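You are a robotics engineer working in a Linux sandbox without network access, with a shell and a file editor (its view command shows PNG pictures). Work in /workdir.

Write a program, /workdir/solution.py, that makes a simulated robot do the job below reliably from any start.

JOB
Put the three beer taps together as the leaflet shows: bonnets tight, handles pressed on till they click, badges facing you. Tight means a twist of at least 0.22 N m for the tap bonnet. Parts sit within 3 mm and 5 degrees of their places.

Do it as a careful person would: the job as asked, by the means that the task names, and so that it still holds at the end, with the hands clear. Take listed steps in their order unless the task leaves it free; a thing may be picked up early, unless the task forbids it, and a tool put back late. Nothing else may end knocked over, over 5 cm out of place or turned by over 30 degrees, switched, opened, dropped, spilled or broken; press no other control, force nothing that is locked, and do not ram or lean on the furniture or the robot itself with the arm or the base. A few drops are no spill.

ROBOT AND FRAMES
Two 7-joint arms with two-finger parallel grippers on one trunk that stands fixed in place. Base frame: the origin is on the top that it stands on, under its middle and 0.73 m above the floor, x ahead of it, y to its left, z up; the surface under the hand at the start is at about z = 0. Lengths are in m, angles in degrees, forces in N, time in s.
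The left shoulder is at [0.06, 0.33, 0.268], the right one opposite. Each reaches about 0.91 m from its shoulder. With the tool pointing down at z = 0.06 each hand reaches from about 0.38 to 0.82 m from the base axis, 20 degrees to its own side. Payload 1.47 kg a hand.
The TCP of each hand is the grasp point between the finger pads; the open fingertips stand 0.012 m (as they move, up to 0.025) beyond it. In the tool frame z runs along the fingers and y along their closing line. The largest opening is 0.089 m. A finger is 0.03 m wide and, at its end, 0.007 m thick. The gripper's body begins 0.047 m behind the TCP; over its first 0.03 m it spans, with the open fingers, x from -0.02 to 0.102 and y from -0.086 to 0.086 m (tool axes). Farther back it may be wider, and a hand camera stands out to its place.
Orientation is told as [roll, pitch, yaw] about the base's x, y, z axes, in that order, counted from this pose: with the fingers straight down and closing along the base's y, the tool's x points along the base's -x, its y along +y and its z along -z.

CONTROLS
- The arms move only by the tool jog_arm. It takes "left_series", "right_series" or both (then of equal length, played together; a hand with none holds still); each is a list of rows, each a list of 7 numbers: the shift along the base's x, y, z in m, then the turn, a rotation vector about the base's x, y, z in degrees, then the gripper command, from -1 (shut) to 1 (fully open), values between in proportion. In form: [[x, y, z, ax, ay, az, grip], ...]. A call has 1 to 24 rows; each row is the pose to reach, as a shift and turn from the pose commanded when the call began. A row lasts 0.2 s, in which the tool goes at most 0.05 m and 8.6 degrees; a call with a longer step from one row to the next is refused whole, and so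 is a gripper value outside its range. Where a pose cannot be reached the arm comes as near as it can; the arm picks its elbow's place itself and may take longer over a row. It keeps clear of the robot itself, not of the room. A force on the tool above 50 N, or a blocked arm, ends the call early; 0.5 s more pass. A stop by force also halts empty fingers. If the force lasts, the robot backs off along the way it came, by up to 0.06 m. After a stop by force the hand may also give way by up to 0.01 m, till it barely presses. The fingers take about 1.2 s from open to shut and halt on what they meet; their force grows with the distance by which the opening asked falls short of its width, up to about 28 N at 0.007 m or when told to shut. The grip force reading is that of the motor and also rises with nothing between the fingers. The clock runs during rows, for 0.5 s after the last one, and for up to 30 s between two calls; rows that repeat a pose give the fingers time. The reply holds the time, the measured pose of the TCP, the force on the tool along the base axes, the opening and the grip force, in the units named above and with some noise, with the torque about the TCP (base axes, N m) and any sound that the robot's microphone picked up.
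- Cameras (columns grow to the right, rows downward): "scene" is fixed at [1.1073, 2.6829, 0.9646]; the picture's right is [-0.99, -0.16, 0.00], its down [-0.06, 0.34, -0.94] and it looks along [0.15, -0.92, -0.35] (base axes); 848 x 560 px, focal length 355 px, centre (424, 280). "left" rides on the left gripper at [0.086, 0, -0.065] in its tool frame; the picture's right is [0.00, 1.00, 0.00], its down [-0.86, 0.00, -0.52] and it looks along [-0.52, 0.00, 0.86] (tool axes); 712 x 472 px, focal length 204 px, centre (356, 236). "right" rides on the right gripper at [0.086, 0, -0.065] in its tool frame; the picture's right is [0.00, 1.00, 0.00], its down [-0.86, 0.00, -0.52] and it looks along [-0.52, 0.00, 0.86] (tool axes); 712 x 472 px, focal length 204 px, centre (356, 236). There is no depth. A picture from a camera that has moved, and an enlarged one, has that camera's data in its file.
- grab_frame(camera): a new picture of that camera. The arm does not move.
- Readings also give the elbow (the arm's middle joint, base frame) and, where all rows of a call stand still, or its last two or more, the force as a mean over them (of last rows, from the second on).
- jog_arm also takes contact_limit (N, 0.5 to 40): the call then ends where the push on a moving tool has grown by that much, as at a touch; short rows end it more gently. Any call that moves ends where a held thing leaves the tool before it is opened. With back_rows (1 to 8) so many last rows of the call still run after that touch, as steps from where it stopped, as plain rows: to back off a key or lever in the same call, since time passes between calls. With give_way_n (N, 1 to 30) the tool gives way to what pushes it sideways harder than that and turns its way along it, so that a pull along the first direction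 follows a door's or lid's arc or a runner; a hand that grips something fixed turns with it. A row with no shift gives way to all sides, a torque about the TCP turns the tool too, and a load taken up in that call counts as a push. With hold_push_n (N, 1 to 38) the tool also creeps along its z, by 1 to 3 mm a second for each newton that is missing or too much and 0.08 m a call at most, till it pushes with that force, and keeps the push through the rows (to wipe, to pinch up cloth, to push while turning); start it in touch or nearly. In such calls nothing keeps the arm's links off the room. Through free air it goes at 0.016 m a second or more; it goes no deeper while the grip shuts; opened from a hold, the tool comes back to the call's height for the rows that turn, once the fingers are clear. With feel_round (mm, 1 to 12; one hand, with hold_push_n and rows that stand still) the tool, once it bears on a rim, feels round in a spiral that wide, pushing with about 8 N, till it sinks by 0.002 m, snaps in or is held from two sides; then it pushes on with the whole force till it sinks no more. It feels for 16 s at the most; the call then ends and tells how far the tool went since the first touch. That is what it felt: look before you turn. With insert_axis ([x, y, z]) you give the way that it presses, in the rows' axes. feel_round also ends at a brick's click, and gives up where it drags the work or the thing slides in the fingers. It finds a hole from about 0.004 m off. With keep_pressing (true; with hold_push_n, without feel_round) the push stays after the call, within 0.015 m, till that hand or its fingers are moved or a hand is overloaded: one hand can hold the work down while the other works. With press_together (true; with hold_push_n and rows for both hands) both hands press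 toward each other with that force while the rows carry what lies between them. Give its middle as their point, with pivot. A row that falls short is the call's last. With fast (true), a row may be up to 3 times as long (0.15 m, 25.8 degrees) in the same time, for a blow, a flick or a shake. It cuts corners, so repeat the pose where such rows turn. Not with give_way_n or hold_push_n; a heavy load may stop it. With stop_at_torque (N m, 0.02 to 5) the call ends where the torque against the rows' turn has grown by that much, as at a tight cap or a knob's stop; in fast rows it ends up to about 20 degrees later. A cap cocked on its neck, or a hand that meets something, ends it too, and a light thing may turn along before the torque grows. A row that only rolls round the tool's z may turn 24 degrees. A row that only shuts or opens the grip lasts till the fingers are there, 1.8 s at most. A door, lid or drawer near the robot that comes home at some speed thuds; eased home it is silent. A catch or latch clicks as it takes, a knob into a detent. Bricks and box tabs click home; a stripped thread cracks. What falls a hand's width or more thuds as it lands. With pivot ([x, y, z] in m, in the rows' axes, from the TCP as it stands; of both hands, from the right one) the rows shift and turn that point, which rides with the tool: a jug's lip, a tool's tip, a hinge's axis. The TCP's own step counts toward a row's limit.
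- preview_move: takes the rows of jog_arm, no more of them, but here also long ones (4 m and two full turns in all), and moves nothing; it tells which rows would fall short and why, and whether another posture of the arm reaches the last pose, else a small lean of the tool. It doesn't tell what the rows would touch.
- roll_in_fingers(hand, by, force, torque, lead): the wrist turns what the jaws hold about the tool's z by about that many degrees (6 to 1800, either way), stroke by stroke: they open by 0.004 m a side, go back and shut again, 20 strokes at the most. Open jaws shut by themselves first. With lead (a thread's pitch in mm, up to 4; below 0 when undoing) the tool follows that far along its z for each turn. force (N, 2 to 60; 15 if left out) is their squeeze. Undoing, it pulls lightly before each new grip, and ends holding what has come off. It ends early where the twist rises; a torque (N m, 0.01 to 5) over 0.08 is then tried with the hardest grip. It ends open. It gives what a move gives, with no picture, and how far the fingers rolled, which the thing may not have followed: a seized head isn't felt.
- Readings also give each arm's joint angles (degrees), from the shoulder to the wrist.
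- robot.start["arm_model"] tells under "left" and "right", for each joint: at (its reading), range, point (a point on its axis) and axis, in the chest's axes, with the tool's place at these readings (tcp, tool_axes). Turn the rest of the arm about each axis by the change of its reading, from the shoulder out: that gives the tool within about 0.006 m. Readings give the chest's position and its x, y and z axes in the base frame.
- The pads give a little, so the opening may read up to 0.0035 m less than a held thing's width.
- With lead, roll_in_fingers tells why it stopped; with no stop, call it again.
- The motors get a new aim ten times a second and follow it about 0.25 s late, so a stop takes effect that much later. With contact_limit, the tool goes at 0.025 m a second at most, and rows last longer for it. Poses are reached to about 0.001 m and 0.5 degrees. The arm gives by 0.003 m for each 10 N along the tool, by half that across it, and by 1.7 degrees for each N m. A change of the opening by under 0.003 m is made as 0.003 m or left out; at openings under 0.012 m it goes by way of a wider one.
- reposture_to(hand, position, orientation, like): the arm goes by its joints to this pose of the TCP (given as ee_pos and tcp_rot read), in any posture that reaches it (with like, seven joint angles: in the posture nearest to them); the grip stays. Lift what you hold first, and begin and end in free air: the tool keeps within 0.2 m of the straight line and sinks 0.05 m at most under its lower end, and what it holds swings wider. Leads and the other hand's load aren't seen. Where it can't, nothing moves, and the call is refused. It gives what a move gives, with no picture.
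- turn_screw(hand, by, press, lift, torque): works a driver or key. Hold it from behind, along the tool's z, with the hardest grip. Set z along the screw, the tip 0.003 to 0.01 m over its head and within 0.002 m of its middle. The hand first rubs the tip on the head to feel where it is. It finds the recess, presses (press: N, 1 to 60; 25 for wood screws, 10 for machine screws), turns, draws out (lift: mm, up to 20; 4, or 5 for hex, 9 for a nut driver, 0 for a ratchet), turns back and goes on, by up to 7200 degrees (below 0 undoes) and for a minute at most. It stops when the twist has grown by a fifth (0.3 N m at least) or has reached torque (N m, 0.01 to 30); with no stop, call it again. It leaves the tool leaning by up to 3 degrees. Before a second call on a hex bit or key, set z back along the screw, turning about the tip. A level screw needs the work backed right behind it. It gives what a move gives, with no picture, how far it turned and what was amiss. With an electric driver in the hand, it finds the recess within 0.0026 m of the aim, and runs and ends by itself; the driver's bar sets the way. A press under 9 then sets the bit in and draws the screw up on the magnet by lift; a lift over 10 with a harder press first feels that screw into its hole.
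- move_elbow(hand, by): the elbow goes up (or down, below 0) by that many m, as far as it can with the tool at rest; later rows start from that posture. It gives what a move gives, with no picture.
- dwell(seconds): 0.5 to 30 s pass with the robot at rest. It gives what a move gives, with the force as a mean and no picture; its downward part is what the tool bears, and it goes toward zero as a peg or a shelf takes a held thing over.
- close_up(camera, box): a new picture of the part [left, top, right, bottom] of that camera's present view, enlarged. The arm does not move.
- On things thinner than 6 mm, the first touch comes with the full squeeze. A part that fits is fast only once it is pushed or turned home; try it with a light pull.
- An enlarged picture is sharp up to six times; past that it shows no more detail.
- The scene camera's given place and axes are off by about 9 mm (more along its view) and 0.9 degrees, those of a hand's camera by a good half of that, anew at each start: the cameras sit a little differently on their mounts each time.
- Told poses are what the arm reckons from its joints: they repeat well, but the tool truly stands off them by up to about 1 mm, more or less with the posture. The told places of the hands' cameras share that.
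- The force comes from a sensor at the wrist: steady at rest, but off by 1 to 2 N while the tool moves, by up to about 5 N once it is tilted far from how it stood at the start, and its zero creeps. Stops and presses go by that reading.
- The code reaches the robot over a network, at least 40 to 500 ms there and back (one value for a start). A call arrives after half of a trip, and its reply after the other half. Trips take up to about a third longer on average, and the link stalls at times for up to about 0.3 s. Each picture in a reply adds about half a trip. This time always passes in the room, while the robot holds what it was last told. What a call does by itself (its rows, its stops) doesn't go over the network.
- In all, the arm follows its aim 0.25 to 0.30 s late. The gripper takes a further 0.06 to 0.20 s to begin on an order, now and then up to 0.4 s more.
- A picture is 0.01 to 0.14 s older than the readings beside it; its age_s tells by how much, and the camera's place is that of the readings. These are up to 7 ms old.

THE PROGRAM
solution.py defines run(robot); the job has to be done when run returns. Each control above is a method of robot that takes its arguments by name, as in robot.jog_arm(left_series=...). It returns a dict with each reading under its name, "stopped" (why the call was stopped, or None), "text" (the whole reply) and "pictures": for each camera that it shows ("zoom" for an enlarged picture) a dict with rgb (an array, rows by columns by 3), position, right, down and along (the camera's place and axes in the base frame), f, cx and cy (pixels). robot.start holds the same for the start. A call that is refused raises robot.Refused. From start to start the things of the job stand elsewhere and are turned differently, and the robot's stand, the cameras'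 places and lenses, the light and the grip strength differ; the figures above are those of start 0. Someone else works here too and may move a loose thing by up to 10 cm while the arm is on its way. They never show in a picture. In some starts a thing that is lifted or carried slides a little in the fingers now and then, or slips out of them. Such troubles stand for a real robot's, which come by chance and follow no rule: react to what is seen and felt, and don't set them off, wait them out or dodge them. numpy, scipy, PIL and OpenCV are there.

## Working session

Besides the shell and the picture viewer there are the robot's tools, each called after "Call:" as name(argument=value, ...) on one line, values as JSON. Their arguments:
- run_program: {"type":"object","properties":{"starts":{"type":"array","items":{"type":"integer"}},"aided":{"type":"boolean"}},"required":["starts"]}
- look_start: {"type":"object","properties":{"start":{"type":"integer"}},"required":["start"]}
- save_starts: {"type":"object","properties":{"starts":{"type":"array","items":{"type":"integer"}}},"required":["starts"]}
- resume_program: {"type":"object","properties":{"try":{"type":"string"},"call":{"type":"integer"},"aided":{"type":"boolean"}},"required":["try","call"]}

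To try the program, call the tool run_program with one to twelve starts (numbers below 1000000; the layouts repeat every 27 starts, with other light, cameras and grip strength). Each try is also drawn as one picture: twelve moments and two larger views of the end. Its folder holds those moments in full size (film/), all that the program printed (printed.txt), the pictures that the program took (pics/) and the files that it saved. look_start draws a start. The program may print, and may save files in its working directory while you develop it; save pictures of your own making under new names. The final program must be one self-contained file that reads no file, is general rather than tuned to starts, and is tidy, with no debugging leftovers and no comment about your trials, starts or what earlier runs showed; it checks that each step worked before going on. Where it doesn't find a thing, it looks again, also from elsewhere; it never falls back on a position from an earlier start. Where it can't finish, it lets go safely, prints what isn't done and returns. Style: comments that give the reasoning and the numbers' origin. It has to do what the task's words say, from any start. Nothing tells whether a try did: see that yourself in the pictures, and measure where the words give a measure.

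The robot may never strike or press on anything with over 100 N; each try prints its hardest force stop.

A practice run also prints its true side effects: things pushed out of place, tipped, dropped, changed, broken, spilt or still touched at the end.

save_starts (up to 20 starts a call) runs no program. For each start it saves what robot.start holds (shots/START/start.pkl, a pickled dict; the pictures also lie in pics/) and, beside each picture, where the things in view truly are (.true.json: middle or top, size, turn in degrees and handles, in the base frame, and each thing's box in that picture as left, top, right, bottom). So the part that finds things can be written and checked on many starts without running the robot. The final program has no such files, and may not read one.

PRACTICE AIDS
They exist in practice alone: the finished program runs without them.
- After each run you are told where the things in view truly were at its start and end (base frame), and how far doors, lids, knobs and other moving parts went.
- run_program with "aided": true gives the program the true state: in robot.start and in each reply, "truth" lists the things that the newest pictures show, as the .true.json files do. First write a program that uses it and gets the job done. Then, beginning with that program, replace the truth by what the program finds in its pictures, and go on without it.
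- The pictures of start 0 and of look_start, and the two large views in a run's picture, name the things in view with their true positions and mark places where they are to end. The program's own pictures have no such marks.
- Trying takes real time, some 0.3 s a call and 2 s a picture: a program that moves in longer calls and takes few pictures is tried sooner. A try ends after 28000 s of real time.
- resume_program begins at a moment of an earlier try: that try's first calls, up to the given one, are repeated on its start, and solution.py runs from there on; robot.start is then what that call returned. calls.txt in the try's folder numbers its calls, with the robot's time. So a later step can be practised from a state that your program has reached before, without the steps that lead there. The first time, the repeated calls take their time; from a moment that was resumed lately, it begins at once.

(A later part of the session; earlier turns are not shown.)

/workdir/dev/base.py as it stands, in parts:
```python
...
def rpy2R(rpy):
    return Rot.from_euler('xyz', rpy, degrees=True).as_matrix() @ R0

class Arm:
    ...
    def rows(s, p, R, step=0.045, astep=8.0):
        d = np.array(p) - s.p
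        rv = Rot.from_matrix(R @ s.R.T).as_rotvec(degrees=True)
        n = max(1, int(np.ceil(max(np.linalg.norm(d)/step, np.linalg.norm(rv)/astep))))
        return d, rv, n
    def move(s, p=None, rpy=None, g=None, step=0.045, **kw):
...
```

Call:
run_program(starts=[0], aided=true)

```text
start 0: the program ran to its end; ended at 15 s after 12 calls; force stops 0; side effects: none; picture: runs/003_start0/film.png
truly, at the start (base frame, m): tap piston middle [0.196, 0.294, 0.047], turned 73.0 degrees; red seal middle [0.258, 0.275, 0.013], turned 73.0 degrees; brass collar middle [0.304, 0.822, 0.014], turned 92.0 degrees; teal badge middle [0.411, 0.732, 0.048], turned 84.0 degrees; tap piston middle [0.212, 0.346, 0.047], turned 73.0 degrees; red seal middle [0.274, 0.328, 0.013], turned 73.0 degrees; brass collar middle [0.303, 0.877, 0.014], turned 92.0 degrees; orange badge middle [0.392, 0.553, 0.048], turned 84.0 degrees; tap piston middle [0.227, 0.399, 0.047], turned 73.0 degrees; red seal middle [0.29, 0.38, 0.013], turned 73.0 degrees; brass collar middle [0.301, 0.932, 0.014], turned 92.0 degrees; purple badge middle [0.401, 0.642, 0.048], turned 84.0 degrees; tap bonnet middle [0.316, 0.252, 0.019], turned 73.0 degrees; teal tap handle middle [0.237, 0.875, 0.049], turned 92.0 degrees; tap bonnet middle [0.333, 0.31, 0.019], turned 73.0 degrees; orange tap handle middle [0.235, 0.93, 0.049], turned 92.0 degrees
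truly, at the end (base frame, m): tap piston middle [0.196, 0.294, 0.047], turned 73.0 degrees; red seal middle [0.258, 0.275, 0.013], turned 73.0 degrees; brass collar middle [0.304, 0.822, 0.014], turned 92.0 degrees; teal badge middle [0.411, 0.732, 0.048], turned 84.0 degrees; tap piston middle [0.212, 0.346, 0.047], turned 73.0 degrees; red seal middle [0.274, 0.328, 0.013], turned 73.0 degrees; brass collar middle [0.303, 0.877, 0.014], turned 92.0 degrees; orange badge middle [0.392, 0.553, 0.048], turned 84.0 degrees; tap piston middle [0.227, 0.399, 0.047], turned 73.0 degrees; red seal middle [0.29, 0.38, 0.013], turned 73.0 degrees; brass collar middle [0.301, 0.932, 0.014], turned 92.0 degrees; purple badge middle [0.401, 0.642, 0.048], turned 84.0 degrees; tap bonnet middle [0.316, 0.252, 0.019], turned 73.0 degrees; teal tap handle middle [0.237, 0.875, 0.049], turned 92.0 degrees; tap bonnet middle [0.333, 0.31, 0.019], turned 73.0 degrees; orange tap handle middle [0.235, 0.93, 0.049], turned 92.0 degrees
2995, 0.6501, 0.3307]
left_tcp_rot: [0.1, -0.3, 108.4]
left_force: [-0.3, -0.1, -0.2]
left_moment: [0.01, -0.06, 0.0]
left_width: 0.0888
left_grip_force: 0.1
left_joint angles: [-175.2, -87.4, 42.3, 107.8, 68.1, 133.3, 175.3]
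left_elbow: [0.3529, 0.3409, 0.3199]
left hand out of reach, approached as far as the arm can: row 3 (row 3: joint 1, 7 at its end (1 is at the shoulder); short by 0.0 m and 4.0 degrees)
right_ee_pos: [0.3841, 0.0743, 0.3705]
right_tcp_rot: [0.0, 0.0, 0.0]
right_force: [0.1, -0.1, 0.0]
right_moment: [0.02, 0.01, 0.01]
right_width: 0.0888
right_grip_force: 0.1
right_joint angles: [46.8, 9.0, 5.0, 82.6, -0.8, 88.4, -128.2]
right_elbow: [0.1239, -0.2559, 0.5489]
left joints allow a turn about the tool's z of: [360.0, 0.0]
chest position: [-0.0001, -0.0, 0.2679]
chest axes: [[1.0, 0.0, 0.0], [0.0, 1.0, 0.0], [0.0, 0.0, 1.0]]
time: 11.9
left_ee_pos: [0.2191, 0.6793, 0.2703]
left_tcp_rot: [-0.1, 0.1, 108.3]
left_force: [-0.1, 0.0, -0.1]
left_moment: [0.01, -0.01, 0.0]
left_width: 0.0888
left_grip_force: 0.1
left_joint angles: [-175.3, -87.9, 51.2, 120.5, 65.9, 121.5, 164.8]
left_elbow: [0.354, 0.3469, 0.3119]
right_ee_pos: [0.384, 0.0743, 0.3706]
right_tcp_rot: [0.0, 0.0, 0.0]
right_force: [-0.1, 0.1, 0.0]
right_moment: [-0.01, -0.01, 0.01]
right_width: 0.0888
right_grip_force: 0.0
right_joint angles: [46.8, 9.0, 5.0, 82.6, -0.8, 88.4, -128.2]
right_elbow: [0.123, -0.256, 0.5489]
left joints allow a turn about the tool's z of: [360.0, -10.0]
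chest position: [-0.0001, -0.0, 0.2679]
chest axes: [[1.0, 0.0, 0.0], [0.0, 1.0, 0.0], [0.0, 0.0, 1.0]]
taken
1.74 times; it has an f, cx and cy of its own {'position': array([0.2468, 0.5973, 0.3359]), 'right': array([-9.493e-01, -3.144e-01,  5.000e-04]), 'down': array([-0.2689,  0.8125,  0.5173]), 'along': array([-0.163 ,  0.4908, -0.8559]), 'f': 353.8, 'cx': 357.7, 'cy': 409.5, 'age_s': 0.053} (472, 712, 3)
1.74 times; it has an f, cx and cy of its own {'position': array([0.2467, 0.5973, 0.3359]), 'right': array([-9.493e-01, -3.145e-01,  3.000e-04]), 'down': array([-0.269 ,  0.8125,  0.5172]), 'along': array([-0.1628,  0.4908, -0.856 ]), 'f': 353.8, 'cx': 357.7, 'cy': 236.0, 'age_s': 0.046} (472, 712, 3)
1.74 times; it has an f, cx and cy of its own {'position': array([0.2467, 0.5973, 0.3359]), 'right': array([-9.493e-01, -3.145e-01,  3.000e-04]), 'down': array([-0.269 ,  0.8125,  0.5172]), 'along': array([-0.1628,  0.4908, -0.856 ]), 'f': 353.8, 'cx': 357.7, 'cy': 62.5, 'age_s': 0.031} (472, 712, 3)
```

```bash
cd /workdir; ls runs/003_start0 runs/003_start0/*/; head -c 3500 runs/003_start0/printed.txt; cat runs/003_start0/calls.txt
```

```text
runs/003_start0:
calls.txt
film
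film.png
pics
printed.txt
solution.py

runs/003_start0/film/:
00_0s.png
01_0s.png
02_9s.png
03_9s.png
04_9s.png
05_9s.png
06_14s.png
07_14s.png
08_14s.png
09_14s.png
10_15s.png
11_15s.png

runs/003_start0/pics/:
000_left.json
000_left.png
000_right.json
000_right.png
000_scene.json
000_scene.png
010_left.json
010_left.png
011_zoom.json
011_zoom.png
012_zoom.json
012_zoom.png
013_zoom.json
013_zoom.png
time: 2.8
left_ee_pos: [0.2993, 0.6508, 0.33]
left_tcp_rot: [0.0, 0.0, 0.0]
left_force: [-0.2, 0.1, 0.1]
left_moment: [-0.03, -0.05, 0.0]
left_width: 0.0888
left_grip_force: 0.0
left_joint angles: [-74.9, -16.3, 18.6, 116.1, 5.2, 79.5, 121.9]
left_elbow: [0.0671, 0.2919, 0.5628]
right_ee_pos: [0.384, 0.0743, 0.3706]
right_tcp_rot: [0.0, 0.0, 0.0]
right_force: [0.1, 0.0, 0.2]
right_moment: [0.0, 0.02, 0.0]
right_width: 0.0888
right_grip_force: 0.1
right_joint angles: [46.9, 9.0, 5.0, 82.6, -0.8, 88.4, -128.2]
right_elbow: [0.1231, -0.2562, 0.5489]
left joints allow a turn about the tool's z of: [300.0, -60.0]
chest position: [-0.0001, -0.0, 0.2679]
chest axes: [[1.0, 0.0, 0.0], [0.0, 1.0, 0.0], [0.0, 0.0, 1.0]] []
90 every row is in reach
-90 every row is in reach
170 left hand would fall short: row 1 (row 1: joint 1, 7 at its end (1 is at the shoulder); short by 0.002 m and 61.0 degrees; another posture of the arm reaches the last pose)
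-170 every row is in reach
time: 8.7
left_ee_pos: [0.3, 0.6502, 0.331]
left_tcp_rot: [0.0, -0.2, 89.9]
left_force: [-0.2, 0.1, -0.1]
left_moment: [0.01, -0.04, -0.01]
left_width: 0.0888
left_grip_force: 0.1
left_joint angles: [-147.7, -56.0, 57.7, 111.9, 45.7, 101.5, 175.5]
left_elbow: [0.2759, 0.2459, 0.4552]
right_ee_pos: [0.3841, 0.0743, 0.3705]
right_tcp_rot: [0.0, 0.0, 0.0]
right_force: [-0.1, -0.2, -0.1]
right_moment: [0.04, -0.02, 0.01]
right_width: 0.0888
right_grip_force: 0.1
right_joint angles: [46.9, 9.0, 5.0, 82.6, -0.8, 88.4, -128.2]
right_elbow: [0.1231, -0.2562, 0.5489]
left joints allow a turn about the tool's z of: [360.0, -10.0]
chest position: [-0.0001, -0.0, 0.2679]
chest axes: [[1.0, 0.0, 0.0], [0.0, 1.0, 0.0], [0.0, 0.0, 1.0]]
time: 10.3
left_ee_pos: [0.2995, 0.6501, 0.3307]
left_tcp_rot: [0.1, -0.3, 108.4]
left_force: [-0.3, -0.1, -0.2]
left_moment: [0.01, -0.06, 0.0]
left_width: 0.0888
left_grip_force: 0.1
left_joint angles: [-175.2, -87.4, 42.3, 107.8, 68.1, 133.3, 175.3]
left_elbow: [0.3529, 0.3409, 0.3199]
left hand out of reach, approached as far as the arm can: row 3 (row 3: joint 1, 7 at its end (1 is at the shoulder); short by 0.0 m and 4.0 degrees)
right_ee_pos: [0.3841, 0.0743, 0.3705]
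right_tcp_rot: [0.0, 0.0, 0.0]
right_force: [0.1, -0.1, 0.0]
right_moment: [0.02, 0.01, 0.01]
right_width: 0.0888
right_grip_force: 0.1
right_joint angles: [46.8, 9.0, 5.0, 82.6, -0.8, 88.4, -128.2]
right_elbow: [0.1239, -0.2559, 0.5489]
left joints allow a turn about the tool's z of: [360.0, 0.0]
chest position: [-0.0001, -0.0, 0.2679]
chest axes: [[1.0, 0.0, 0.0], [0.0, 1.0, 0.0], [0.0, 0.0, 1.0]]
time: 11.9
left_ee_pos: [0.2191, 0.6793, 0.2703]
left_tcp_rot: [-0.1, 0.1, 108.3]
left_force: [-0.1, 0.0, -0.1]
left_moment: [0.01, -0.01, 0.0]
left_width: 0.0888
left_grip_force: 0.1
left_joint angles: [-175.3, -87.9, 51.2, 120.5, 65.9, 121.5, 164.8]
left_elbow: [0.354, 0.3469, 0.3119]
right_ee_pos: [0.384, 0.0743, 0.3706]
right_tcp_rot: [0.0, 0.0, 0.0]
right_force: [-0.1, 0.1, 0.0]
right_moment: [-0.01, -0.01, 0.01]
right_width: 0.0888
right_grip_force: 0.0
right_joint angles: [46.8, 9.0, 5.0, 82.6, -0.8, 88.4, -128.2]
right_elbow: [0.123, -0.256, 0.5489]
left joints allow a turn about the tool's z of: [360.0, -10.0]
chest position: [-0.0001, -0.0, 0.2679]
chest axes: [[1.0, 0.0, 0.0], [0.0, 1.0, 0.0], [0.0, 0.0, 1.0]]
taken
1.74 times; it has an f, cx and cy of its own {'position': array([0.2468, 0.5973, 0.3359]), 'right': array([-9.493e-01, -3.144e-01,  5.000e-04]), 'down': array([-0.2689,  1 2.8 s jog_arm
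2 3.2 s preview_move
3 3.6 s preview_move
4 4.1 s preview_move
5 4.5 s preview_move
6 8.7 s jog_arm
7 10.3 s jog_arm
8 11.9 s jog_arm
9 12.3 s grab_frame
10 13.0 s close_up
11 13.5 s close_up
12 14.2 s close_up
```

View /workdir/runs/003_start0/film.png

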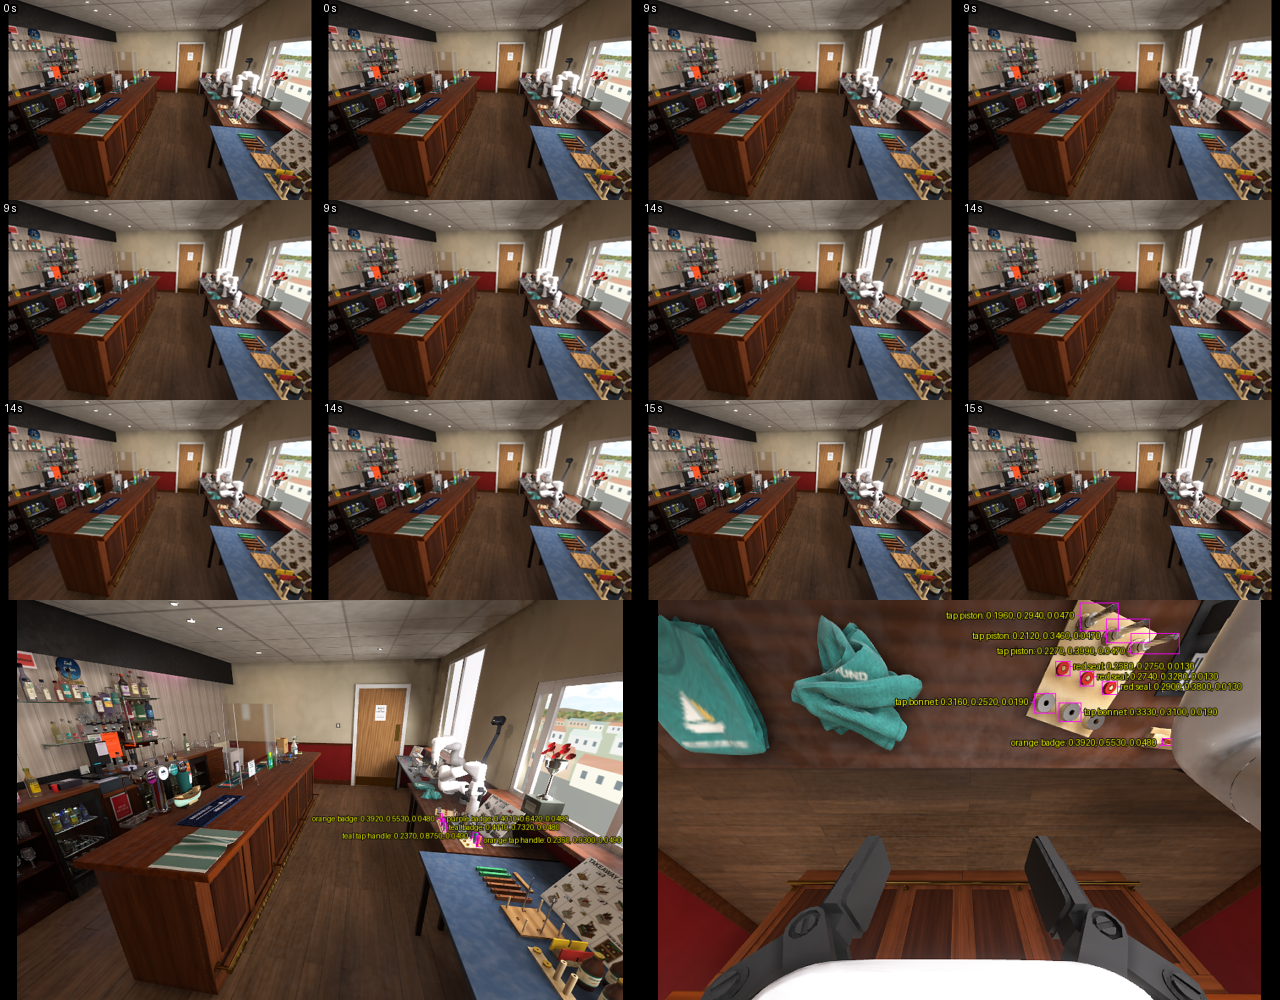

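```bash
cd /workdir; cat dev/base.py > solution.py; cat >> solution.py <<'EOF'
def run(robot):
    a = Arm(robot)
    r = a.move([0.30, 0.65, 0.33], rpy=[0,0,-90])
    r = a.move(rpy=[0,0,-180])
    r = a.move([0.24,0.68,0.30], rpy=[0,-15,-180]); print(r['text'])
    r = robot.grab_frame(camera='left'); print(r['text'])
    r = a.move([0.18,0.68,0.30], rpy=[0,15,-180]); print(r['text'])
    r = robot.grab_frame(camera='left'); print(r['text'])
    r = a.move([0.30,0.64,0.22], rpy=[0,0,-180]); print(r['text'])
    r = robot.grab_frame(camera='left'); print(r['text'])
EOF
```

```text
(no output)
```

Call:
run_program(starts=[0], aided=true)

```text
start 0: the program ran to its end; ended at 14 s after 8 calls; force stops 0; side effects: none; picture: runs/004_start0/film.png
truly, at the start (base frame, m): tap piston middle [0.196, 0.294, 0.047], turned 73.0 degrees; red seal middle [0.258, 0.275, 0.013], turned 73.0 degrees; brass collar middle [0.304, 0.822, 0.014], turned 92.0 degrees; teal badge middle [0.411, 0.732, 0.048], turned 84.0 degrees; tap piston middle [0.212, 0.346, 0.047], turned 73.0 degrees; red seal middle [0.274, 0.328, 0.013], turned 73.0 degrees; brass collar middle [0.303, 0.877, 0.014], turned 92.0 degrees; orange badge middle [0.392, 0.553, 0.048], turned 84.0 degrees; tap piston middle [0.227, 0.399, 0.047], turned 73.0 degrees; red seal middle [0.29, 0.38, 0.013], turned 73.0 degrees; brass collar middle [0.301, 0.932, 0.014], turned 92.0 degrees; purple badge middle [0.401, 0.642, 0.048], turned 84.0 degrees; tap bonnet middle [0.316, 0.252, 0.019], turned 73.0 degrees; teal tap handle middle [0.237, 0.875, 0.049], turned 92.0 degrees; tap bonnet middle [0.333, 0.31, 0.019], turned 73.0 degrees; orange tap handle middle [0.235, 0.93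, 0.049], turned 92.0 degrees
truly, at the end (base frame, m): tap piston middle [0.196, 0.294, 0.047], turned 73.0 degrees; red seal middle [0.258, 0.275, 0.013], turned 73.0 degrees; brass collar middle [0.304, 0.822, 0.014], turned 92.0 degrees; teal badge middle [0.411, 0.732, 0.048], turned 84.0 degrees; tap piston middle [0.212, 0.346, 0.047], turned 73.0 degrees; red seal middle [0.274, 0.328, 0.013], turned 73.0 degrees; brass collar middle [0.303, 0.877, 0.014], turned 92.0 degrees; orange badge middle [0.392, 0.553, 0.048], turned 84.0 degrees; tap piston middle [0.227, 0.399, 0.047], turned 73.0 degrees; red seal middle [0.29, 0.38, 0.013], turned 73.0 degrees; brass collar middle [0.301, 0.932, 0.014], turned 92.0 degrees; purple badge middle [0.401, 0.642, 0.048], turned 84.0 degrees; tap bonnet middle [0.316, 0.252, 0.019], turned 73.0 degrees; teal tap handle middle [0.237, 0.875, 0.049], turned 92.0 degrees; tap bonnet middle [0.333, 0.31, 0.019], turned 73.0 degrees; orange tap handle middle [0.235, 0.93, 0.049], turned 92.0 degrees
time: 8.1
left_ee_pos: [0.24, 0.6805, 0.3006]
left_tcp_rot: [0.0, -15.1, -179.9]
left_force: [0.0, -0.1, 0.1]
left_moment: [0.02, 0.0, -0.02]
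left_width: 0.0888
left_grip_force: 0.0
left_joint angles: [-54.7, -9.9, -0.6, 115.1, -12.5, 83.7, -52.9]
left_elbow: [0.0599, 0.3321, 0.5661]
right_ee_pos: [0.384, 0.0743, 0.3706]
right_tcp_rot: [0.0, 0.0, 0.0]
right_force: [0.0, 0.2, 0.1]
right_moment: [-0.03, -0.01, 0.0]
right_width: 0.0888
right_grip_force: 0.0
right_joint angles: [46.9, 9.0, 5.0, 82.6, -0.8, 88.4, -128.2]
right_elbow: [0.1231, -0.2562, 0.5489]
left joints allow a turn about the tool's z of: [120.0, -230.0]
chest position: [-0.0001, -0.0, 0.2679]
chest axes: [[1.0, 0.0, 0.0], [0.0, 1.0, 0.0], [0.0, 0.0, 1.0]]
taken
time: 10.5
left_ee_pos: [0.1806, 0.6801, 0.3006]
left_tcp_rot: [0.1, 15.1, 179.8]
left_force: [-0.4, 0.2, -0.1]
left_moment: [0.0, -0.05, 0.01]
left_width: 0.0888
left_grip_force: 0.1
left_joint angles: [-60.1, -25.3, -16.3, 130.4, 8.1, 70.4, -77.9]
left_elbow: [0.007, 0.268, 0.554]
right_ee_pos: [0.384, 0.0743, 0.3705]
right_tcp_rot: [0.0, 0.0, 0.0]
right_force: [0.1, 0.1, 0.1]
right_moment: [-0.01, 0.01, 0.01]
right_width: 0.0888
right_grip_force: 0.0
right_joint angles: [46.8, 9.0, 5.0, 82.6, -0.8, 88.4, -128.2]
right_elbow: [0.1231, -0.2562, 0.5489]
left joints allow a turn about the tool's z of: [160.0, -270.0]
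chest position: [-0.0001, -0.0, 0.2679]
chest axes: [[1.0, 0.0001, 0.0], [-0.0001, 1.0, 0.0], [0.0, 0.0, 1.0]]
taken
time: 12.9
left_ee_pos: [0.3003, 0.6399, 0.2205]
left_tcp_rot: [-0.1, -0.1, 179.7]
left_force: [0.2, -0.1, 0.1]
left_moment: [0.02, 0.02, -0.01]
left_width: 0.0888
left_grip_force: 0.1
left_joint angles: [-53.4, -14.3, 1.2, 133.2, 0.1, 61.1, -52.6]
left_elbow: [0.0482, 0.312, 0.565]
right_ee_pos: [0.3841, 0.0741, 0.3706]
right_tcp_rot: [0.0, 0.0, 0.0]
right_force: [0.1, 0.0, 0.1]
right_moment: [-0.01, 0.02, 0.0]
right_width: 0.0888
right_grip_force: 0.1
right_joint angles: [46.8, 9.0, 5.0, 82.6, -0.8, 88.4, -128.2]
right_elbow: [0.1231, -0.2562, 0.5489]
left joints allow a turn about the tool's z of: [130.0, -280.0]
chest position: [-0.0001, -0.0, 0.2679]
chest axes: [[1.0, -0.0001, 0.0], [0.0001, 1.0, 0.0], [0.0, 0.0, 1.0]]
taken
```

```bash
cd /workdir; ls runs/004_start0/pics; python3 -c "
from PIL import Image
import glob
fs=sorted(glob.glob('runs/004_start0/pics/0*_left.png'))[1:]
W=Image.new('RGB',(1424,944))
for i,f in enumerate(fs): W.paste(Image.open(f),((i%2)*712,(i//2)*472))
W.save('/tmp/a.png')"
```

```text
000_left.json
000_left.png
000_right.json
000_right.png
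000_scene.json
000_scene.png
005_left.json
005_left.png
007_left.json
007_left.png
010_left.json
010_left.png
```

View /tmp/a.png

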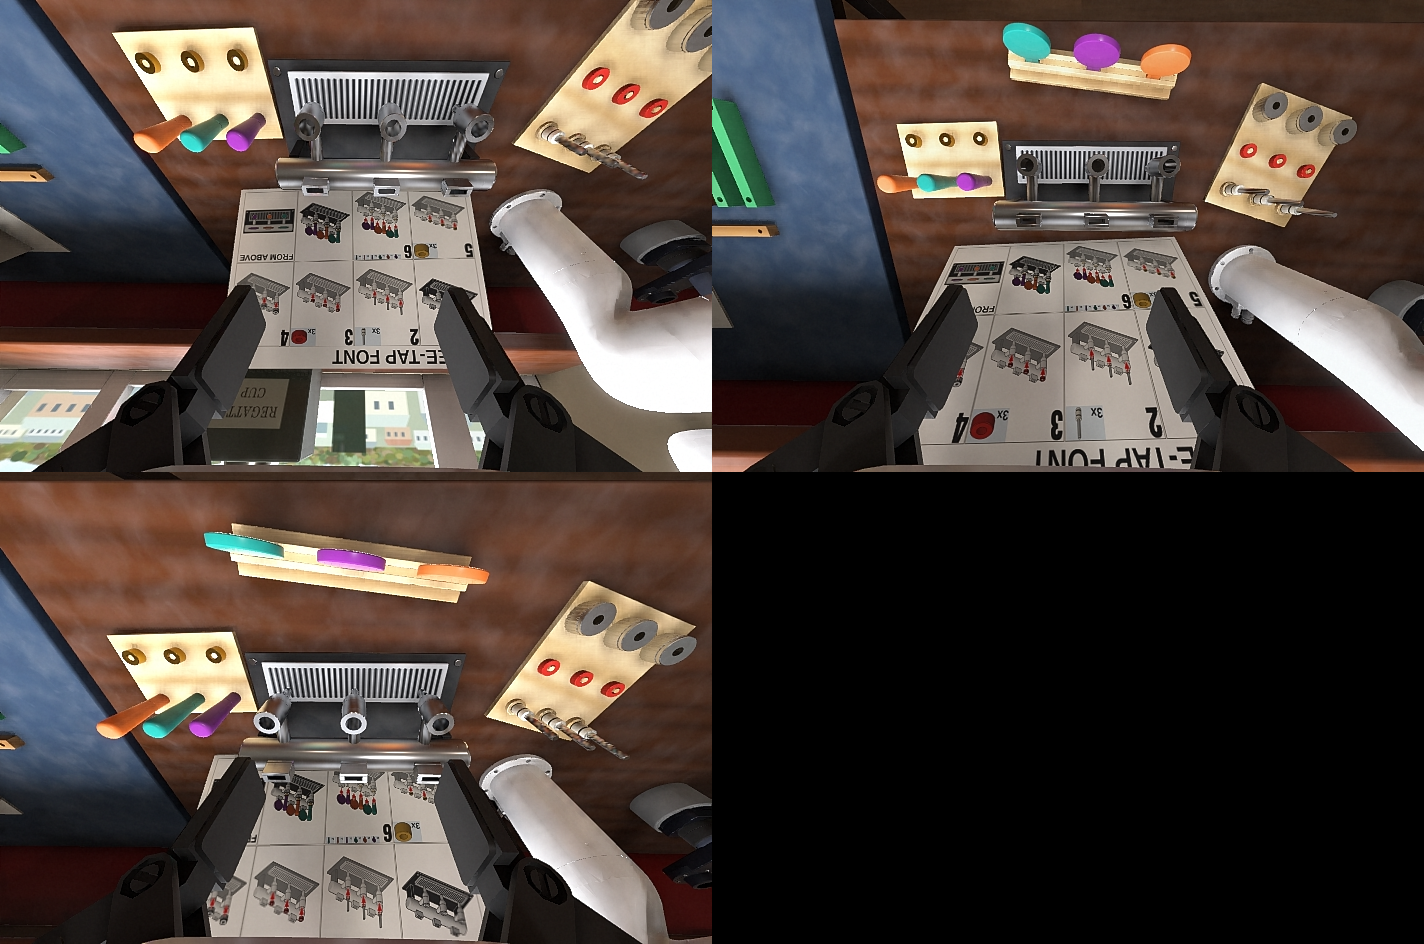

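```bash
cd /workdir; cat dev/base.py > solution.py; cat >> solution.py <<'EOF'
def run(robot):
    a = Arm(robot)
    r = a.move([0.30, 0.65, 0.33], rpy=[0,0,-90])
    r = a.move(rpy=[0,0,-180])
    r = a.move([0.17,0.68,0.28], rpy=[0,-42,-180])
    r = robot.grab_frame(camera='left')
    for y in (70,170):
      for x in (200,290,380):
        robot.close_up(camera='left', box=[x-10,y-5,x+150,y+101])
EOF
```

```text
(no output)
```

Call:
run_program(starts=[0])

```text
start 0: the program ran to its end; ended at 13 s after 10 calls; force stops 0; side effects: none; picture: runs/005_start0/film.png
truly, at the start (base frame, m): tap piston middle [0.196, 0.294, 0.047], turned 73.0 degrees; red seal middle [0.258, 0.275, 0.013], turned 73.0 degrees; brass collar middle [0.304, 0.822, 0.014], turned 92.0 degrees; teal badge middle [0.411, 0.732, 0.048], turned 84.0 degrees; tap piston middle [0.212, 0.346, 0.047], turned 73.0 degrees; red seal middle [0.274, 0.328, 0.013], turned 73.0 degrees; brass collar middle [0.303, 0.877, 0.014], turned 92.0 degrees; orange badge middle [0.392, 0.553, 0.048], turned 84.0 degrees; tap piston middle [0.227, 0.399, 0.047], turned 73.0 degrees; red seal middle [0.29, 0.38, 0.013], turned 73.0 degrees; brass collar middle [0.301, 0.932, 0.014], turned 92.0 degrees; purple badge middle [0.401, 0.642, 0.048], turned 84.0 degrees; tap bonnet middle [0.316, 0.252, 0.019], turned 73.0 degrees; teal tap handle middle [0.237, 0.875, 0.049], turned 92.0 degrees; tap bonnet middle [0.333, 0.31, 0.019], turned 73.0 degrees; orange tap handle middle [0.235, 0.93, 0.049], turned 92.0 degrees
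truly, at the end (base frame, m): tap piston middle [0.196, 0.294, 0.047], turned 73.0 degrees; red seal middle [0.258, 0.275, 0.013], turned 73.0 degrees; teal badge middle [0.411, 0.732, 0.048], turned 84.0 degrees; tap piston middle [0.212, 0.346, 0.047], turned 73.0 degrees; red seal middle [0.274, 0.328, 0.013], turned 73.0 degrees; orange badge middle [0.392, 0.553, 0.048], turned 84.0 degrees; tap piston middle [0.227, 0.399, 0.047], turned 73.0 degrees; red seal middle [0.29, 0.38, 0.013], turned 73.0 degrees; purple badge middle [0.401, 0.642, 0.048], turned 84.0 degrees; tap bonnet middle [0.316, 0.252, 0.019], turned 73.0 degrees; teal tap handle middle [0.237, 0.875, 0.049], turned 92.0 degrees; tap bonnet middle [0.333, 0.31, 0.019], turned 73.0 degrees; orange tap handle middle [0.235, 0.93, 0.049], turned 92.0 degrees; tap bonnet middle [0.351, 0.368, 0.019], turned 73.0 degrees; purple tap handle middle [0.238, 0.82, 0.049], turned 92.0 degrees; leaflet middle [0.031, 0.681, 0.133], turned 93.0 degrees
```

```bash
cd /workdir; ls runs/005_start0/pics; python3 -c "
from PIL import Image
import glob
fs=sorted(glob.glob('runs/005_start0/pics/0*_zoom.png'))[::-1]
W=Image.new('RGB',(712*3,944))
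for i,f in enumerate(fs): W.paste(Image.open(f).rotate(180),((i%3)*712,(i//3)*472))
W.save('/tmp/a.png')"
```

```text
000_left.json
000_left.png
000_right.json
000_right.png
000_scene.json
000_scene.png
005_left.json
005_left.png
006_zoom.json
006_zoom.png
007_zoom.json
007_zoom.png
008_zoom.json
008_zoom.png
009_zoom.json
009_zoom.png
011_zoom.json
011_zoom.png
012_zoom.json
012_zoom.png
```

View /tmp/a.png

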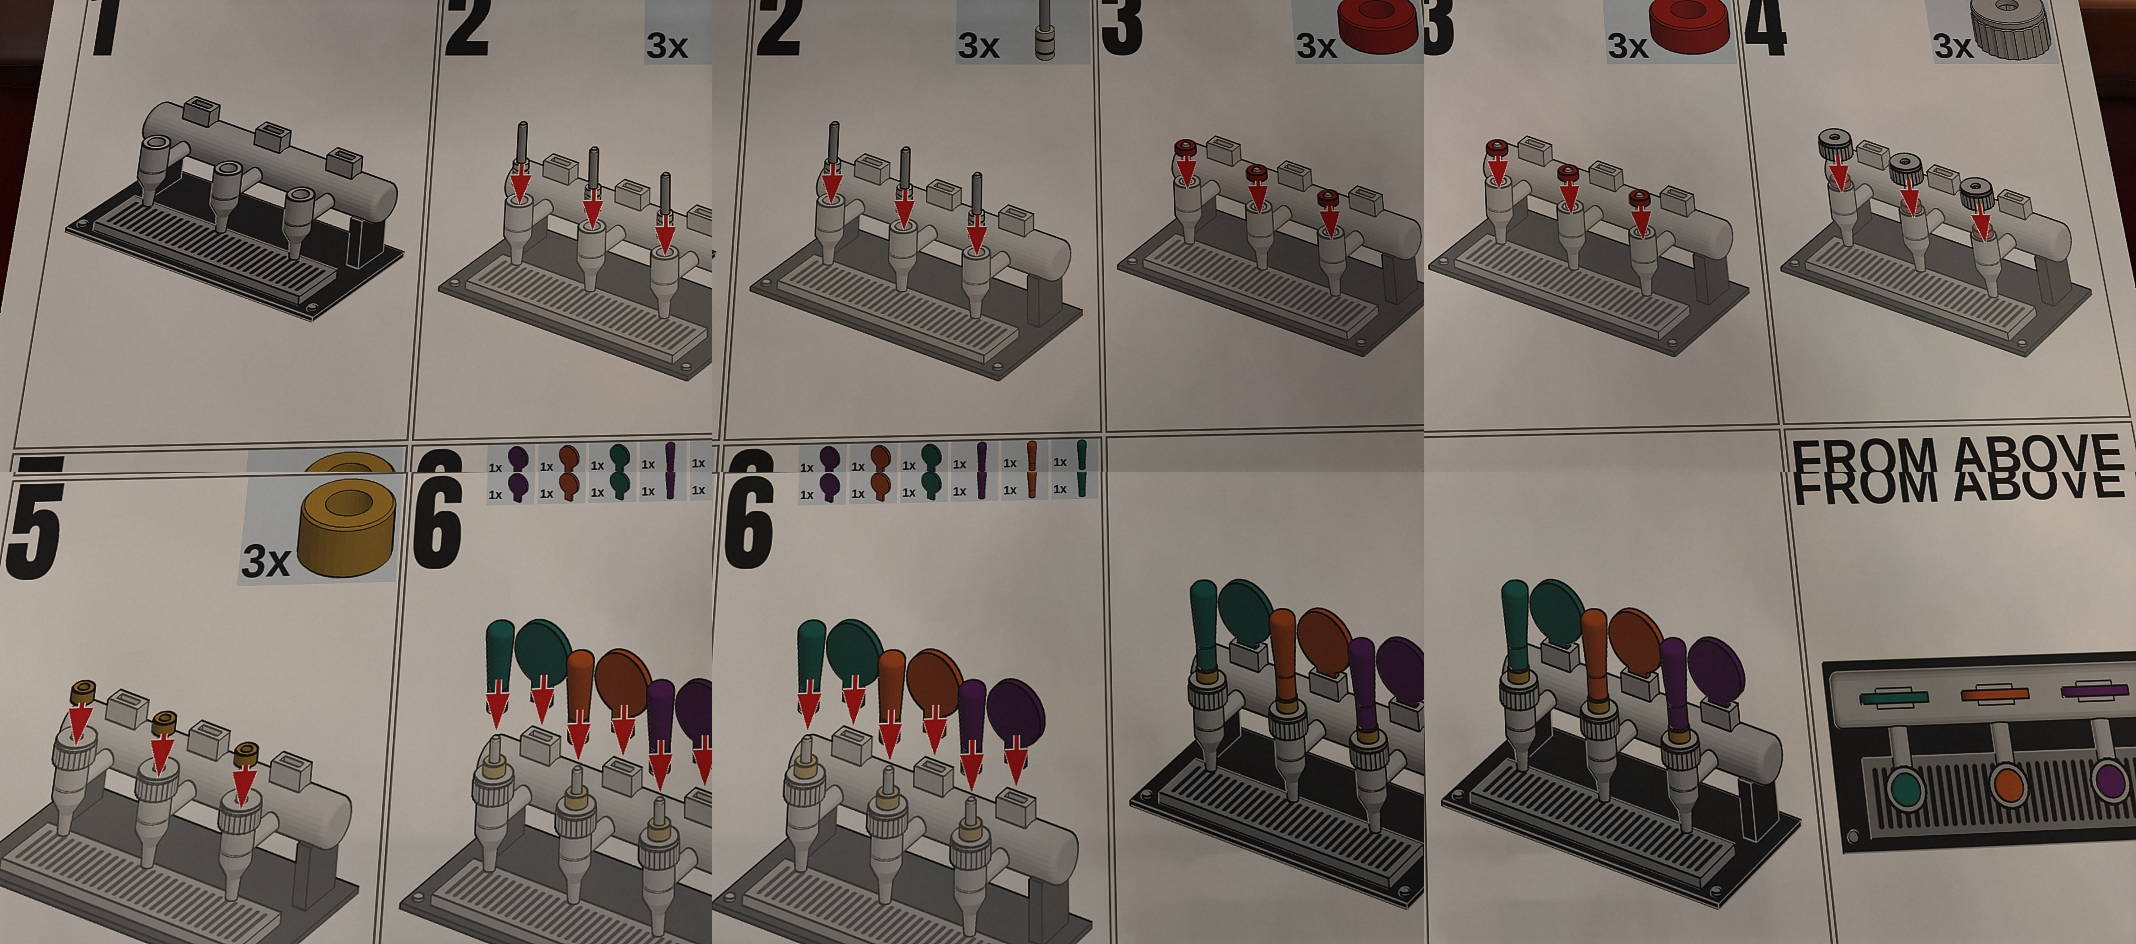

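```bash
cd /workdir; cat > dev/truth.py <<'EOF'
import json, numpy as np
def truth(s):
    T={}
    for c in ['scene','left','right']:
        j=json.load(open(f'/workdir/shots/{s}/pics/000_{c}.true.json'))
        for t in j['things']: T[(t['name'],tuple(t['centre']))]=t
    return [T[k] for k in sorted(T)]
EOF
python3 -c "
import sys; sys.path.insert(0,'dev')
from truth import *
for s in range(20):
    T=truth(s)
    o=''
    for n in ('tap piston','red seal','tap bonnet','brass collar'):
        o+=' | '+' '.join('%.0f/%.0f'%(1000*np.hypot(t['centre'][0]-.06,t['centre'][1]-.33),1000*np.hypot(t['centre'][0]-.06,t['centre'][1]+.33)) if n=='tap piston' else '%.0f'%(1000*np.hypot(t['centre'][0]-.06,t['centre'][1]-.33)) for t in T if t['name']==n)
    print(s,o,[ (t['name'],t['centre'],t['size'],t['yaw'],t['tilt']) for t in T if not any(k in t['name'] for k in ('piston','seal','bonnet','collar','badge','handle'))])
"
cat dev/base.py > solution.py; cat >> solution.py <<'EOF'
def run(robot):
    a = Arm(robot)
    r = a.move([0.33, 0.55, 0.33], rpy=[0,0,-90])
    r = a.move([0.33, 0.33, 0.25], rpy=[0,0,-180])
    for z in (0.075, 0.02):
      for x in (0.18,0.20,0.22,0.24,0.26,0.28,0.30):
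        for yaw in (-180,-90):
          for pitch in (0,20):
            R = Rot.from_euler('y',pitch,degrees=True).as_matrix() @ rpy2R([0,0,yaw])
            d, rv, n = a.rows([x,0.33,z], R)
            t = robot.preview_move(left_series=[[d[0],d[1],-0.05]+list(rv)+[1], list(d)+list(rv)+[1]])['text']
            print(z,x,yaw,pitch,t[:200].replace('left hand would fall short:',''))
EOF
```

```text
0  | 141/639 153/693 181/748 | 205 214 235 | 268 274 | 648 599 549 []
1  | 162/694 183/748 216/804 | 226 241 267 | 286 300 | 655 604 554 []
2  | 152/695 184/750 224/803 | 213 236 269 | 271 291 | 684 637 592 []
3  | 116/683 148/641 191/603 | 177 199 233 | 255 285 | 689 642 595 []
4  | 173/660 191/714 222/769 | 236 250 275 | 297 309 332 | 662 []
5  | 111/683 148/735 194/788 | 169 195 232 | 226 248 281 | 703 658 []
6  | 159/735 162/686 183/639 | 224 226 241 | 286 287 300 | 576 629 []
7  | 150/644 151/698 170/753 | 214 215 229 | 277 276 289 | 688 645 []
8  | 125/688 163/740 209/794 | 182 210 247 | 238 262 296 | 664 618 []
9  | 128/689 166/742 212/795 | 185 213 251 | 241 265 | 563 618 673 []
10  | 221/667 224/720 240/773 | 286 289 301 | 348 350 | 559 614 669 []
11  | 177/734 185/687 209/643 | 241 248 266 | 309 325 | 561 610 660 []
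12  | 231/796 222/747 225/698 | 294 286 289 | 348 352 | 569 620 669 []
13  | 168/733 160/680 171/627 | 230 225 233 | 292 287 294 | 672 628 []
14  | 125/713 137/666 167/621 | 190 198 220 | 258 278 | 578 630 683 []
15  | 111/666 125/721 159/776 | 176 185 209 | 237 245 | 667 619 572 []
16  | 114/684 140/638 179/595 | 178 195 225 | 238 251 279 | 663 618 []
17  | 158/733 175/693 207/656 | 223 235 259 | 284 294 316 | 664 []
18  | 118/657 139/712 175/767 | 182 196 224 | 244 255 | 677 630 584 []
19  | 154/658 160/711 182/766 | 219 223 240 | 281 284 | 565 615 667 []
```

Call:
run_program(starts=[0], aided=true)

```text
start 0: the program ran to its end; ended at 30 s after 58 calls; force stops 0; side effects: none; picture: runs/006_start0/film.png
truly, at the start (base frame, m): tap piston middle [0.196, 0.294, 0.047], turned 73.0 degrees; red seal middle [0.258, 0.275, 0.013], turned 73.0 degrees; brass collar middle [0.304, 0.822, 0.014], turned 92.0 degrees; teal badge middle [0.411, 0.732, 0.048], turned 84.0 degrees; tap piston middle [0.212, 0.346, 0.047], turned 73.0 degrees; red seal middle [0.274, 0.328, 0.013], turned 73.0 degrees; brass collar middle [0.303, 0.877, 0.014], turned 92.0 degrees; orange badge middle [0.392, 0.553, 0.048], turned 84.0 degrees; tap piston middle [0.227, 0.399, 0.047], turned 73.0 degrees; red seal middle [0.29, 0.38, 0.013], turned 73.0 degrees; brass collar middle [0.301, 0.932, 0.014], turned 92.0 degrees; purple badge middle [0.401, 0.642, 0.048], turned 84.0 degrees; tap bonnet middle [0.316, 0.252, 0.019], turned 73.0 degrees; teal tap handle middle [0.237, 0.875, 0.049], turned 92.0 degrees; tap bonnet middle [0.333, 0.31, 0.019], turned 73.0 degrees; orange tap handle middle [0.235, 0.93, 0.049], turned 92.0 degrees
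truly, at the end (base frame, m): tap piston middle [0.196, 0.294, 0.047], turned 73.0 degrees; red seal middle [0.258, 0.275, 0.013], turned 73.0 degrees; brass collar middle [0.304, 0.822, 0.014], turned 92.0 degrees; teal badge middle [0.411, 0.732, 0.048], turned 84.0 degrees; tap piston middle [0.212, 0.346, 0.047], turned 73.0 degrees; red seal middle [0.274, 0.328, 0.013], turned 73.0 degrees; brass collar middle [0.303, 0.877, 0.014], turned 92.0 degrees; orange badge middle [0.392, 0.553, 0.048], turned 84.0 degrees; tap piston middle [0.227, 0.399, 0.047], turned 73.0 degrees; red seal middle [0.29, 0.38, 0.013], turned 73.0 degrees; brass collar middle [0.301, 0.932, 0.014], turned 92.0 degrees; purple badge middle [0.401, 0.642, 0.048], turned 84.0 degrees; tap bonnet middle [0.316, 0.252, 0.019], turned 73.0 degrees; teal tap handle middle [0.237, 0.875, 0.049], turned 92.0 degrees; tap bonnet middle [0.333, 0.31, 0.019], turned 73.0 degrees; orange tap handle middle [0.235, 0.93, 0.049], turned 92.0 degrees
 row is in reach
0.075 0.28 -90 20 every row is in reach
0.075 0.3 -180 0 every row is in reach
0.075 0.3 -180 20 every row is in reach
0.075 0.3 -90 0 every row is in reach
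0.075 0.3 -90 20 every row is in reach
0.02 0.18 -180 0  row 1, 2 (row 1: the arm would meet the robot's body; short by 0.006 m and 0.0 degrees; no clear posture reaches the last pose from here; it does with the tool turned by [-
0.02 0.18 -180 20 every row is in reach
0.02 0.18 -90 0  row 1, 2 (row 1: the arm would meet the robot's body; short by 0.028 m and 16.0 degrees; no clear posture reaches the last pose from here)
0.02 0.18 -90 20  row 1, 2 (row 1: the arm would meet the robot's body; short by 0.005 m and 3.0 degrees; no clear posture reaches the last pose from here)
0.02 0.2 -180 0  row 2 (row 2: joint 2, 4 at its end (1 is at the shoulder); short by 0.079 m and 0.0 degrees; another posture of the arm reaches the last pose)
0.02 0.2 -180 20 every row is in reach
0.02 0.2 -90 0  row 1, 2 (row 1: the arm would meet the robot's body; short by 0.013 m and 8.0 degrees; no clear posture reaches the last pose from here; it does with the tool turned by [0
0.02 0.2 -90 20  row 2 (row 2: the arm would meet the robot's body; short by 0.056 m and 0.0 degrees; no clear posture reaches the last pose from here; it does with the tool turned by [0.0,
0.02 0.22 -180 0  row 2 (row 2: joint 2, 4 at its end (1 is at the shoulder); short by 0.046 m and 0.0 degrees; another posture of the arm reaches the last pose)
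0.02 0.22 -180 20 every row is in reach
0.02 0.22 -90 0  row 2 (row 2: joint 2, 4 at its end (1 is at the shoulder); short by 0.046 m and 0.0 degrees; no clear posture reaches the last pose from here; it does with the tool turned
0.02 0.22 -90 20 every row is in reach
0.02 0.24 -180 0 every row is in reach
0.02 0.24 -180 20 every row is in reach
0.02 0.24 -90 0  row 2 (row 2: the arm would meet the robot's body; short by 0.032 m and 0.0 degrees; another posture of the arm reaches the last pose)
0.02 0.24 -90 20 every row is in reach
0.02 0.26 -180 0 every row is in reach
0.02 0.26 -180 20 every row is in reach
0.02 0.26 -90 0 every row is in reach
0.02 0.26 -90 20 every row is in reach
0.02 0.28 -180 0 every row is in reach
0.02 0.28 -180 20 every row is in reach
0.02 0.28 -90 0 every row is in reach
0.02 0.28 -90 20 every row is in reach
0.02 0.3 -180 0 every row is in reach
0.02 0.3 -180 20 every row is in reach
0.02 0.3 -90 0 every row is in reach
0.02 0.3 -90 20 every row is in reach
```

```bash
cd /workdir; cut -c1-230 runs/006_start0/printed.txt | head -22
```

```text
0.075 0.18 -180 0  row 1, 2 (row 1: the arm would meet the robot's body; short by 0.006 m and 0.0 degrees; no clear posture reaches the last pose from here; it does with the tool turned by [-
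0.075 0.18 -180 20 every row is in reach
0.075 0.18 -90 0  row 1, 2 (row 1: the arm would meet the robot's body; short by 0.028 m and 16.0 degrees; no clear posture reaches the last pose from here)
0.075 0.18 -90 20  row 1, 2 (row 1: the arm would meet the robot's body; short by 0.005 m and 3.0 degrees; no clear posture reaches the last pose from here; it does with the tool turned by [0
0.075 0.2 -180 0  row 2 (row 2: joint 2, 4 at its end (1 is at the shoulder); short by 0.022 m and 0.0 degrees; another posture of the arm reaches the last pose)
0.075 0.2 -180 20 every row is in reach
0.075 0.2 -90 0  row 1, 2 (row 1: the arm would meet the robot's body; short by 0.013 m and 8.0 degrees; no clear posture reaches the last pose from here; it does with the tool turned by [0
0.075 0.2 -90 20 every row is in reach
0.075 0.22 -180 0 every row is in reach
0.075 0.22 -180 20 every row is in reach
0.075 0.22 -90 0 every row is in reach
0.075 0.22 -90 20 every row is in reach
0.075 0.24 -180 0 every row is in reach
0.075 0.24 -180 20 every row is in reach
0.075 0.24 -90 0 every row is in reach
0.075 0.24 -90 20 every row is in reach
0.075 0.26 -180 0 every row is in reach
0.075 0.26 -180 20 every row is in reach
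0.075 0.26 -90 0 every row is in reach
0.075 0.26 -90 20 every row is in reach
0.075 0.28 -180 0 every row is in reach
0.075 0.28 -180 20 every row is in reach
```

```bash
cd /workdir; cat >> dev/base.py <<'EOF'
def project(pic, P):
    d = np.asarray(P, float) - pic['position']
    z = d @ pic['along']
    return np.stack([pic['cx'] + pic['f']*(d @ pic['right'])/z, pic['cy'] + pic['f']*(d @ pic['down'])/z], -1)
LOG = []
def snap(robot, tag, at=None, zoom=4.0):
    if at is None:
        r = robot.grab_frame(camera='left'); pic = r['pictures']['left']; snap.last = pic
    else:
        u, v = project(snap.last, at); w, h = 356/zoom, 236/zoom
        u = np.clip(u, w, 712-w); v = np.clip(v, h, 472-h)
        r = robot.close_up(camera='left', box=[int(u-w), int(v-h), int(u+w), int(v+h)]); pic = r['pictures']['zoom']
    LOG.append(dict(tag=tag, pic=pic, rep={k: v for k, v in r.items() if k != 'pictures'}))
    return pic
def savelog():
    pickle.dump(LOG, open('log.pkl', 'wb'))
EOF
cat dev/base.py > solution.py; cat >> solution.py <<'EOF'
def run(robot):
    a = Arm(robot)
    r = a.move([0.30, 0.65, 0.30], rpy=[0,0,-90])
    r = a.move([0.25, 0.64, 0.19], rpy=[0,0,-180])
    snap(robot,'font'); snap(robot,'bore',[0.28,0.635,0.11],5); snap(robot,'socket',[0.2,0.635,0.12],5)
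    r = a.move([0.40, 0.64, 0.19], rpy=[0,10,-180])
    snap(robot,'font2'); snap(robot,'tapside',[0.28,0.635,0.08],4); snap(robot,'badgefront',[0.401,0.642,0.05],3)
    r = a.move([0.46, 0.64, 0.15], rpy=[0,20,-180])
    snap(robot,'font3'); snap(robot,'badgefront2',[0.401,0.642,0.05],2); snap(robot,'tapside2',[0.28,0.635,0.08],5);
    r = a.move([0.40, 0.64, 0.22], rpy=[0,0,-180])
    r = a.move([0.32, 0.87, 0.15], rpy=[0,0,-180])
    snap(robot,'b2'); snap(robot,'collar',[0.303,0.877,0.014],6); snap(robot,'handle',[0.237,0.875,0.049],3)
    r = a.move([0.32, 0.87, 0.25], rpy=[0,0,-180])
    r = a.move([0.32, 0.33, 0.25], rpy=[0,0,-180])
    r = a.move([0.32, 0.33, 0.13], rpy=[0,0,-180])
    snap(robot,'b1'); snap(robot,'bonnet',[0.333,0.31,0.019],5); snap(robot,'seal',[0.274,0.328,0.013],6); snap(robot,'piston',[0.212,0.346,0.047],4)
    savelog()
EOF
cat > dev/sheet.py <<'EOF'
import sys,pickle,numpy as np,cv2
def sheet(ims, out, cols=3, tags=None, scale=1.0):
    h,w=ims[0].shape[:2]; rows=(len(ims)+cols-1)//cols
    W=np.zeros((rows*h,cols*w,3),np.uint8)
    for i,im in enumerate(ims):
        im=np.ascontiguousarray(im[:h,:w]).copy()
        if tags: cv2.putText(im,str(tags[i]),(5,20),0,0.7,(255,255,0),2)
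        W[(i//cols)*h:(i//cols)*h+im.shape[0],(i%cols)*w:(i%cols)*w+im.shape[1]]=im
    if scale!=1: W=cv2.resize(W,None,fx=scale,fy=scale,interpolation=cv2.INTER_AREA)
    cv2.imwrite(out,W[...,::-1])
if __name__=='__main__':
    L=pickle.load(open(sys.argv[1],'rb')); want=sys.argv[2].split(',')
    S=[l for w in want for l in L if l['tag']==w]
    sheet([l['pic']['rgb'] for l in S],'/tmp/a.png',int(sys.argv[3]) if len(sys.argv)>3 else 3,[l['tag'] for l in S])
EOF
```

```text
(no output)
```

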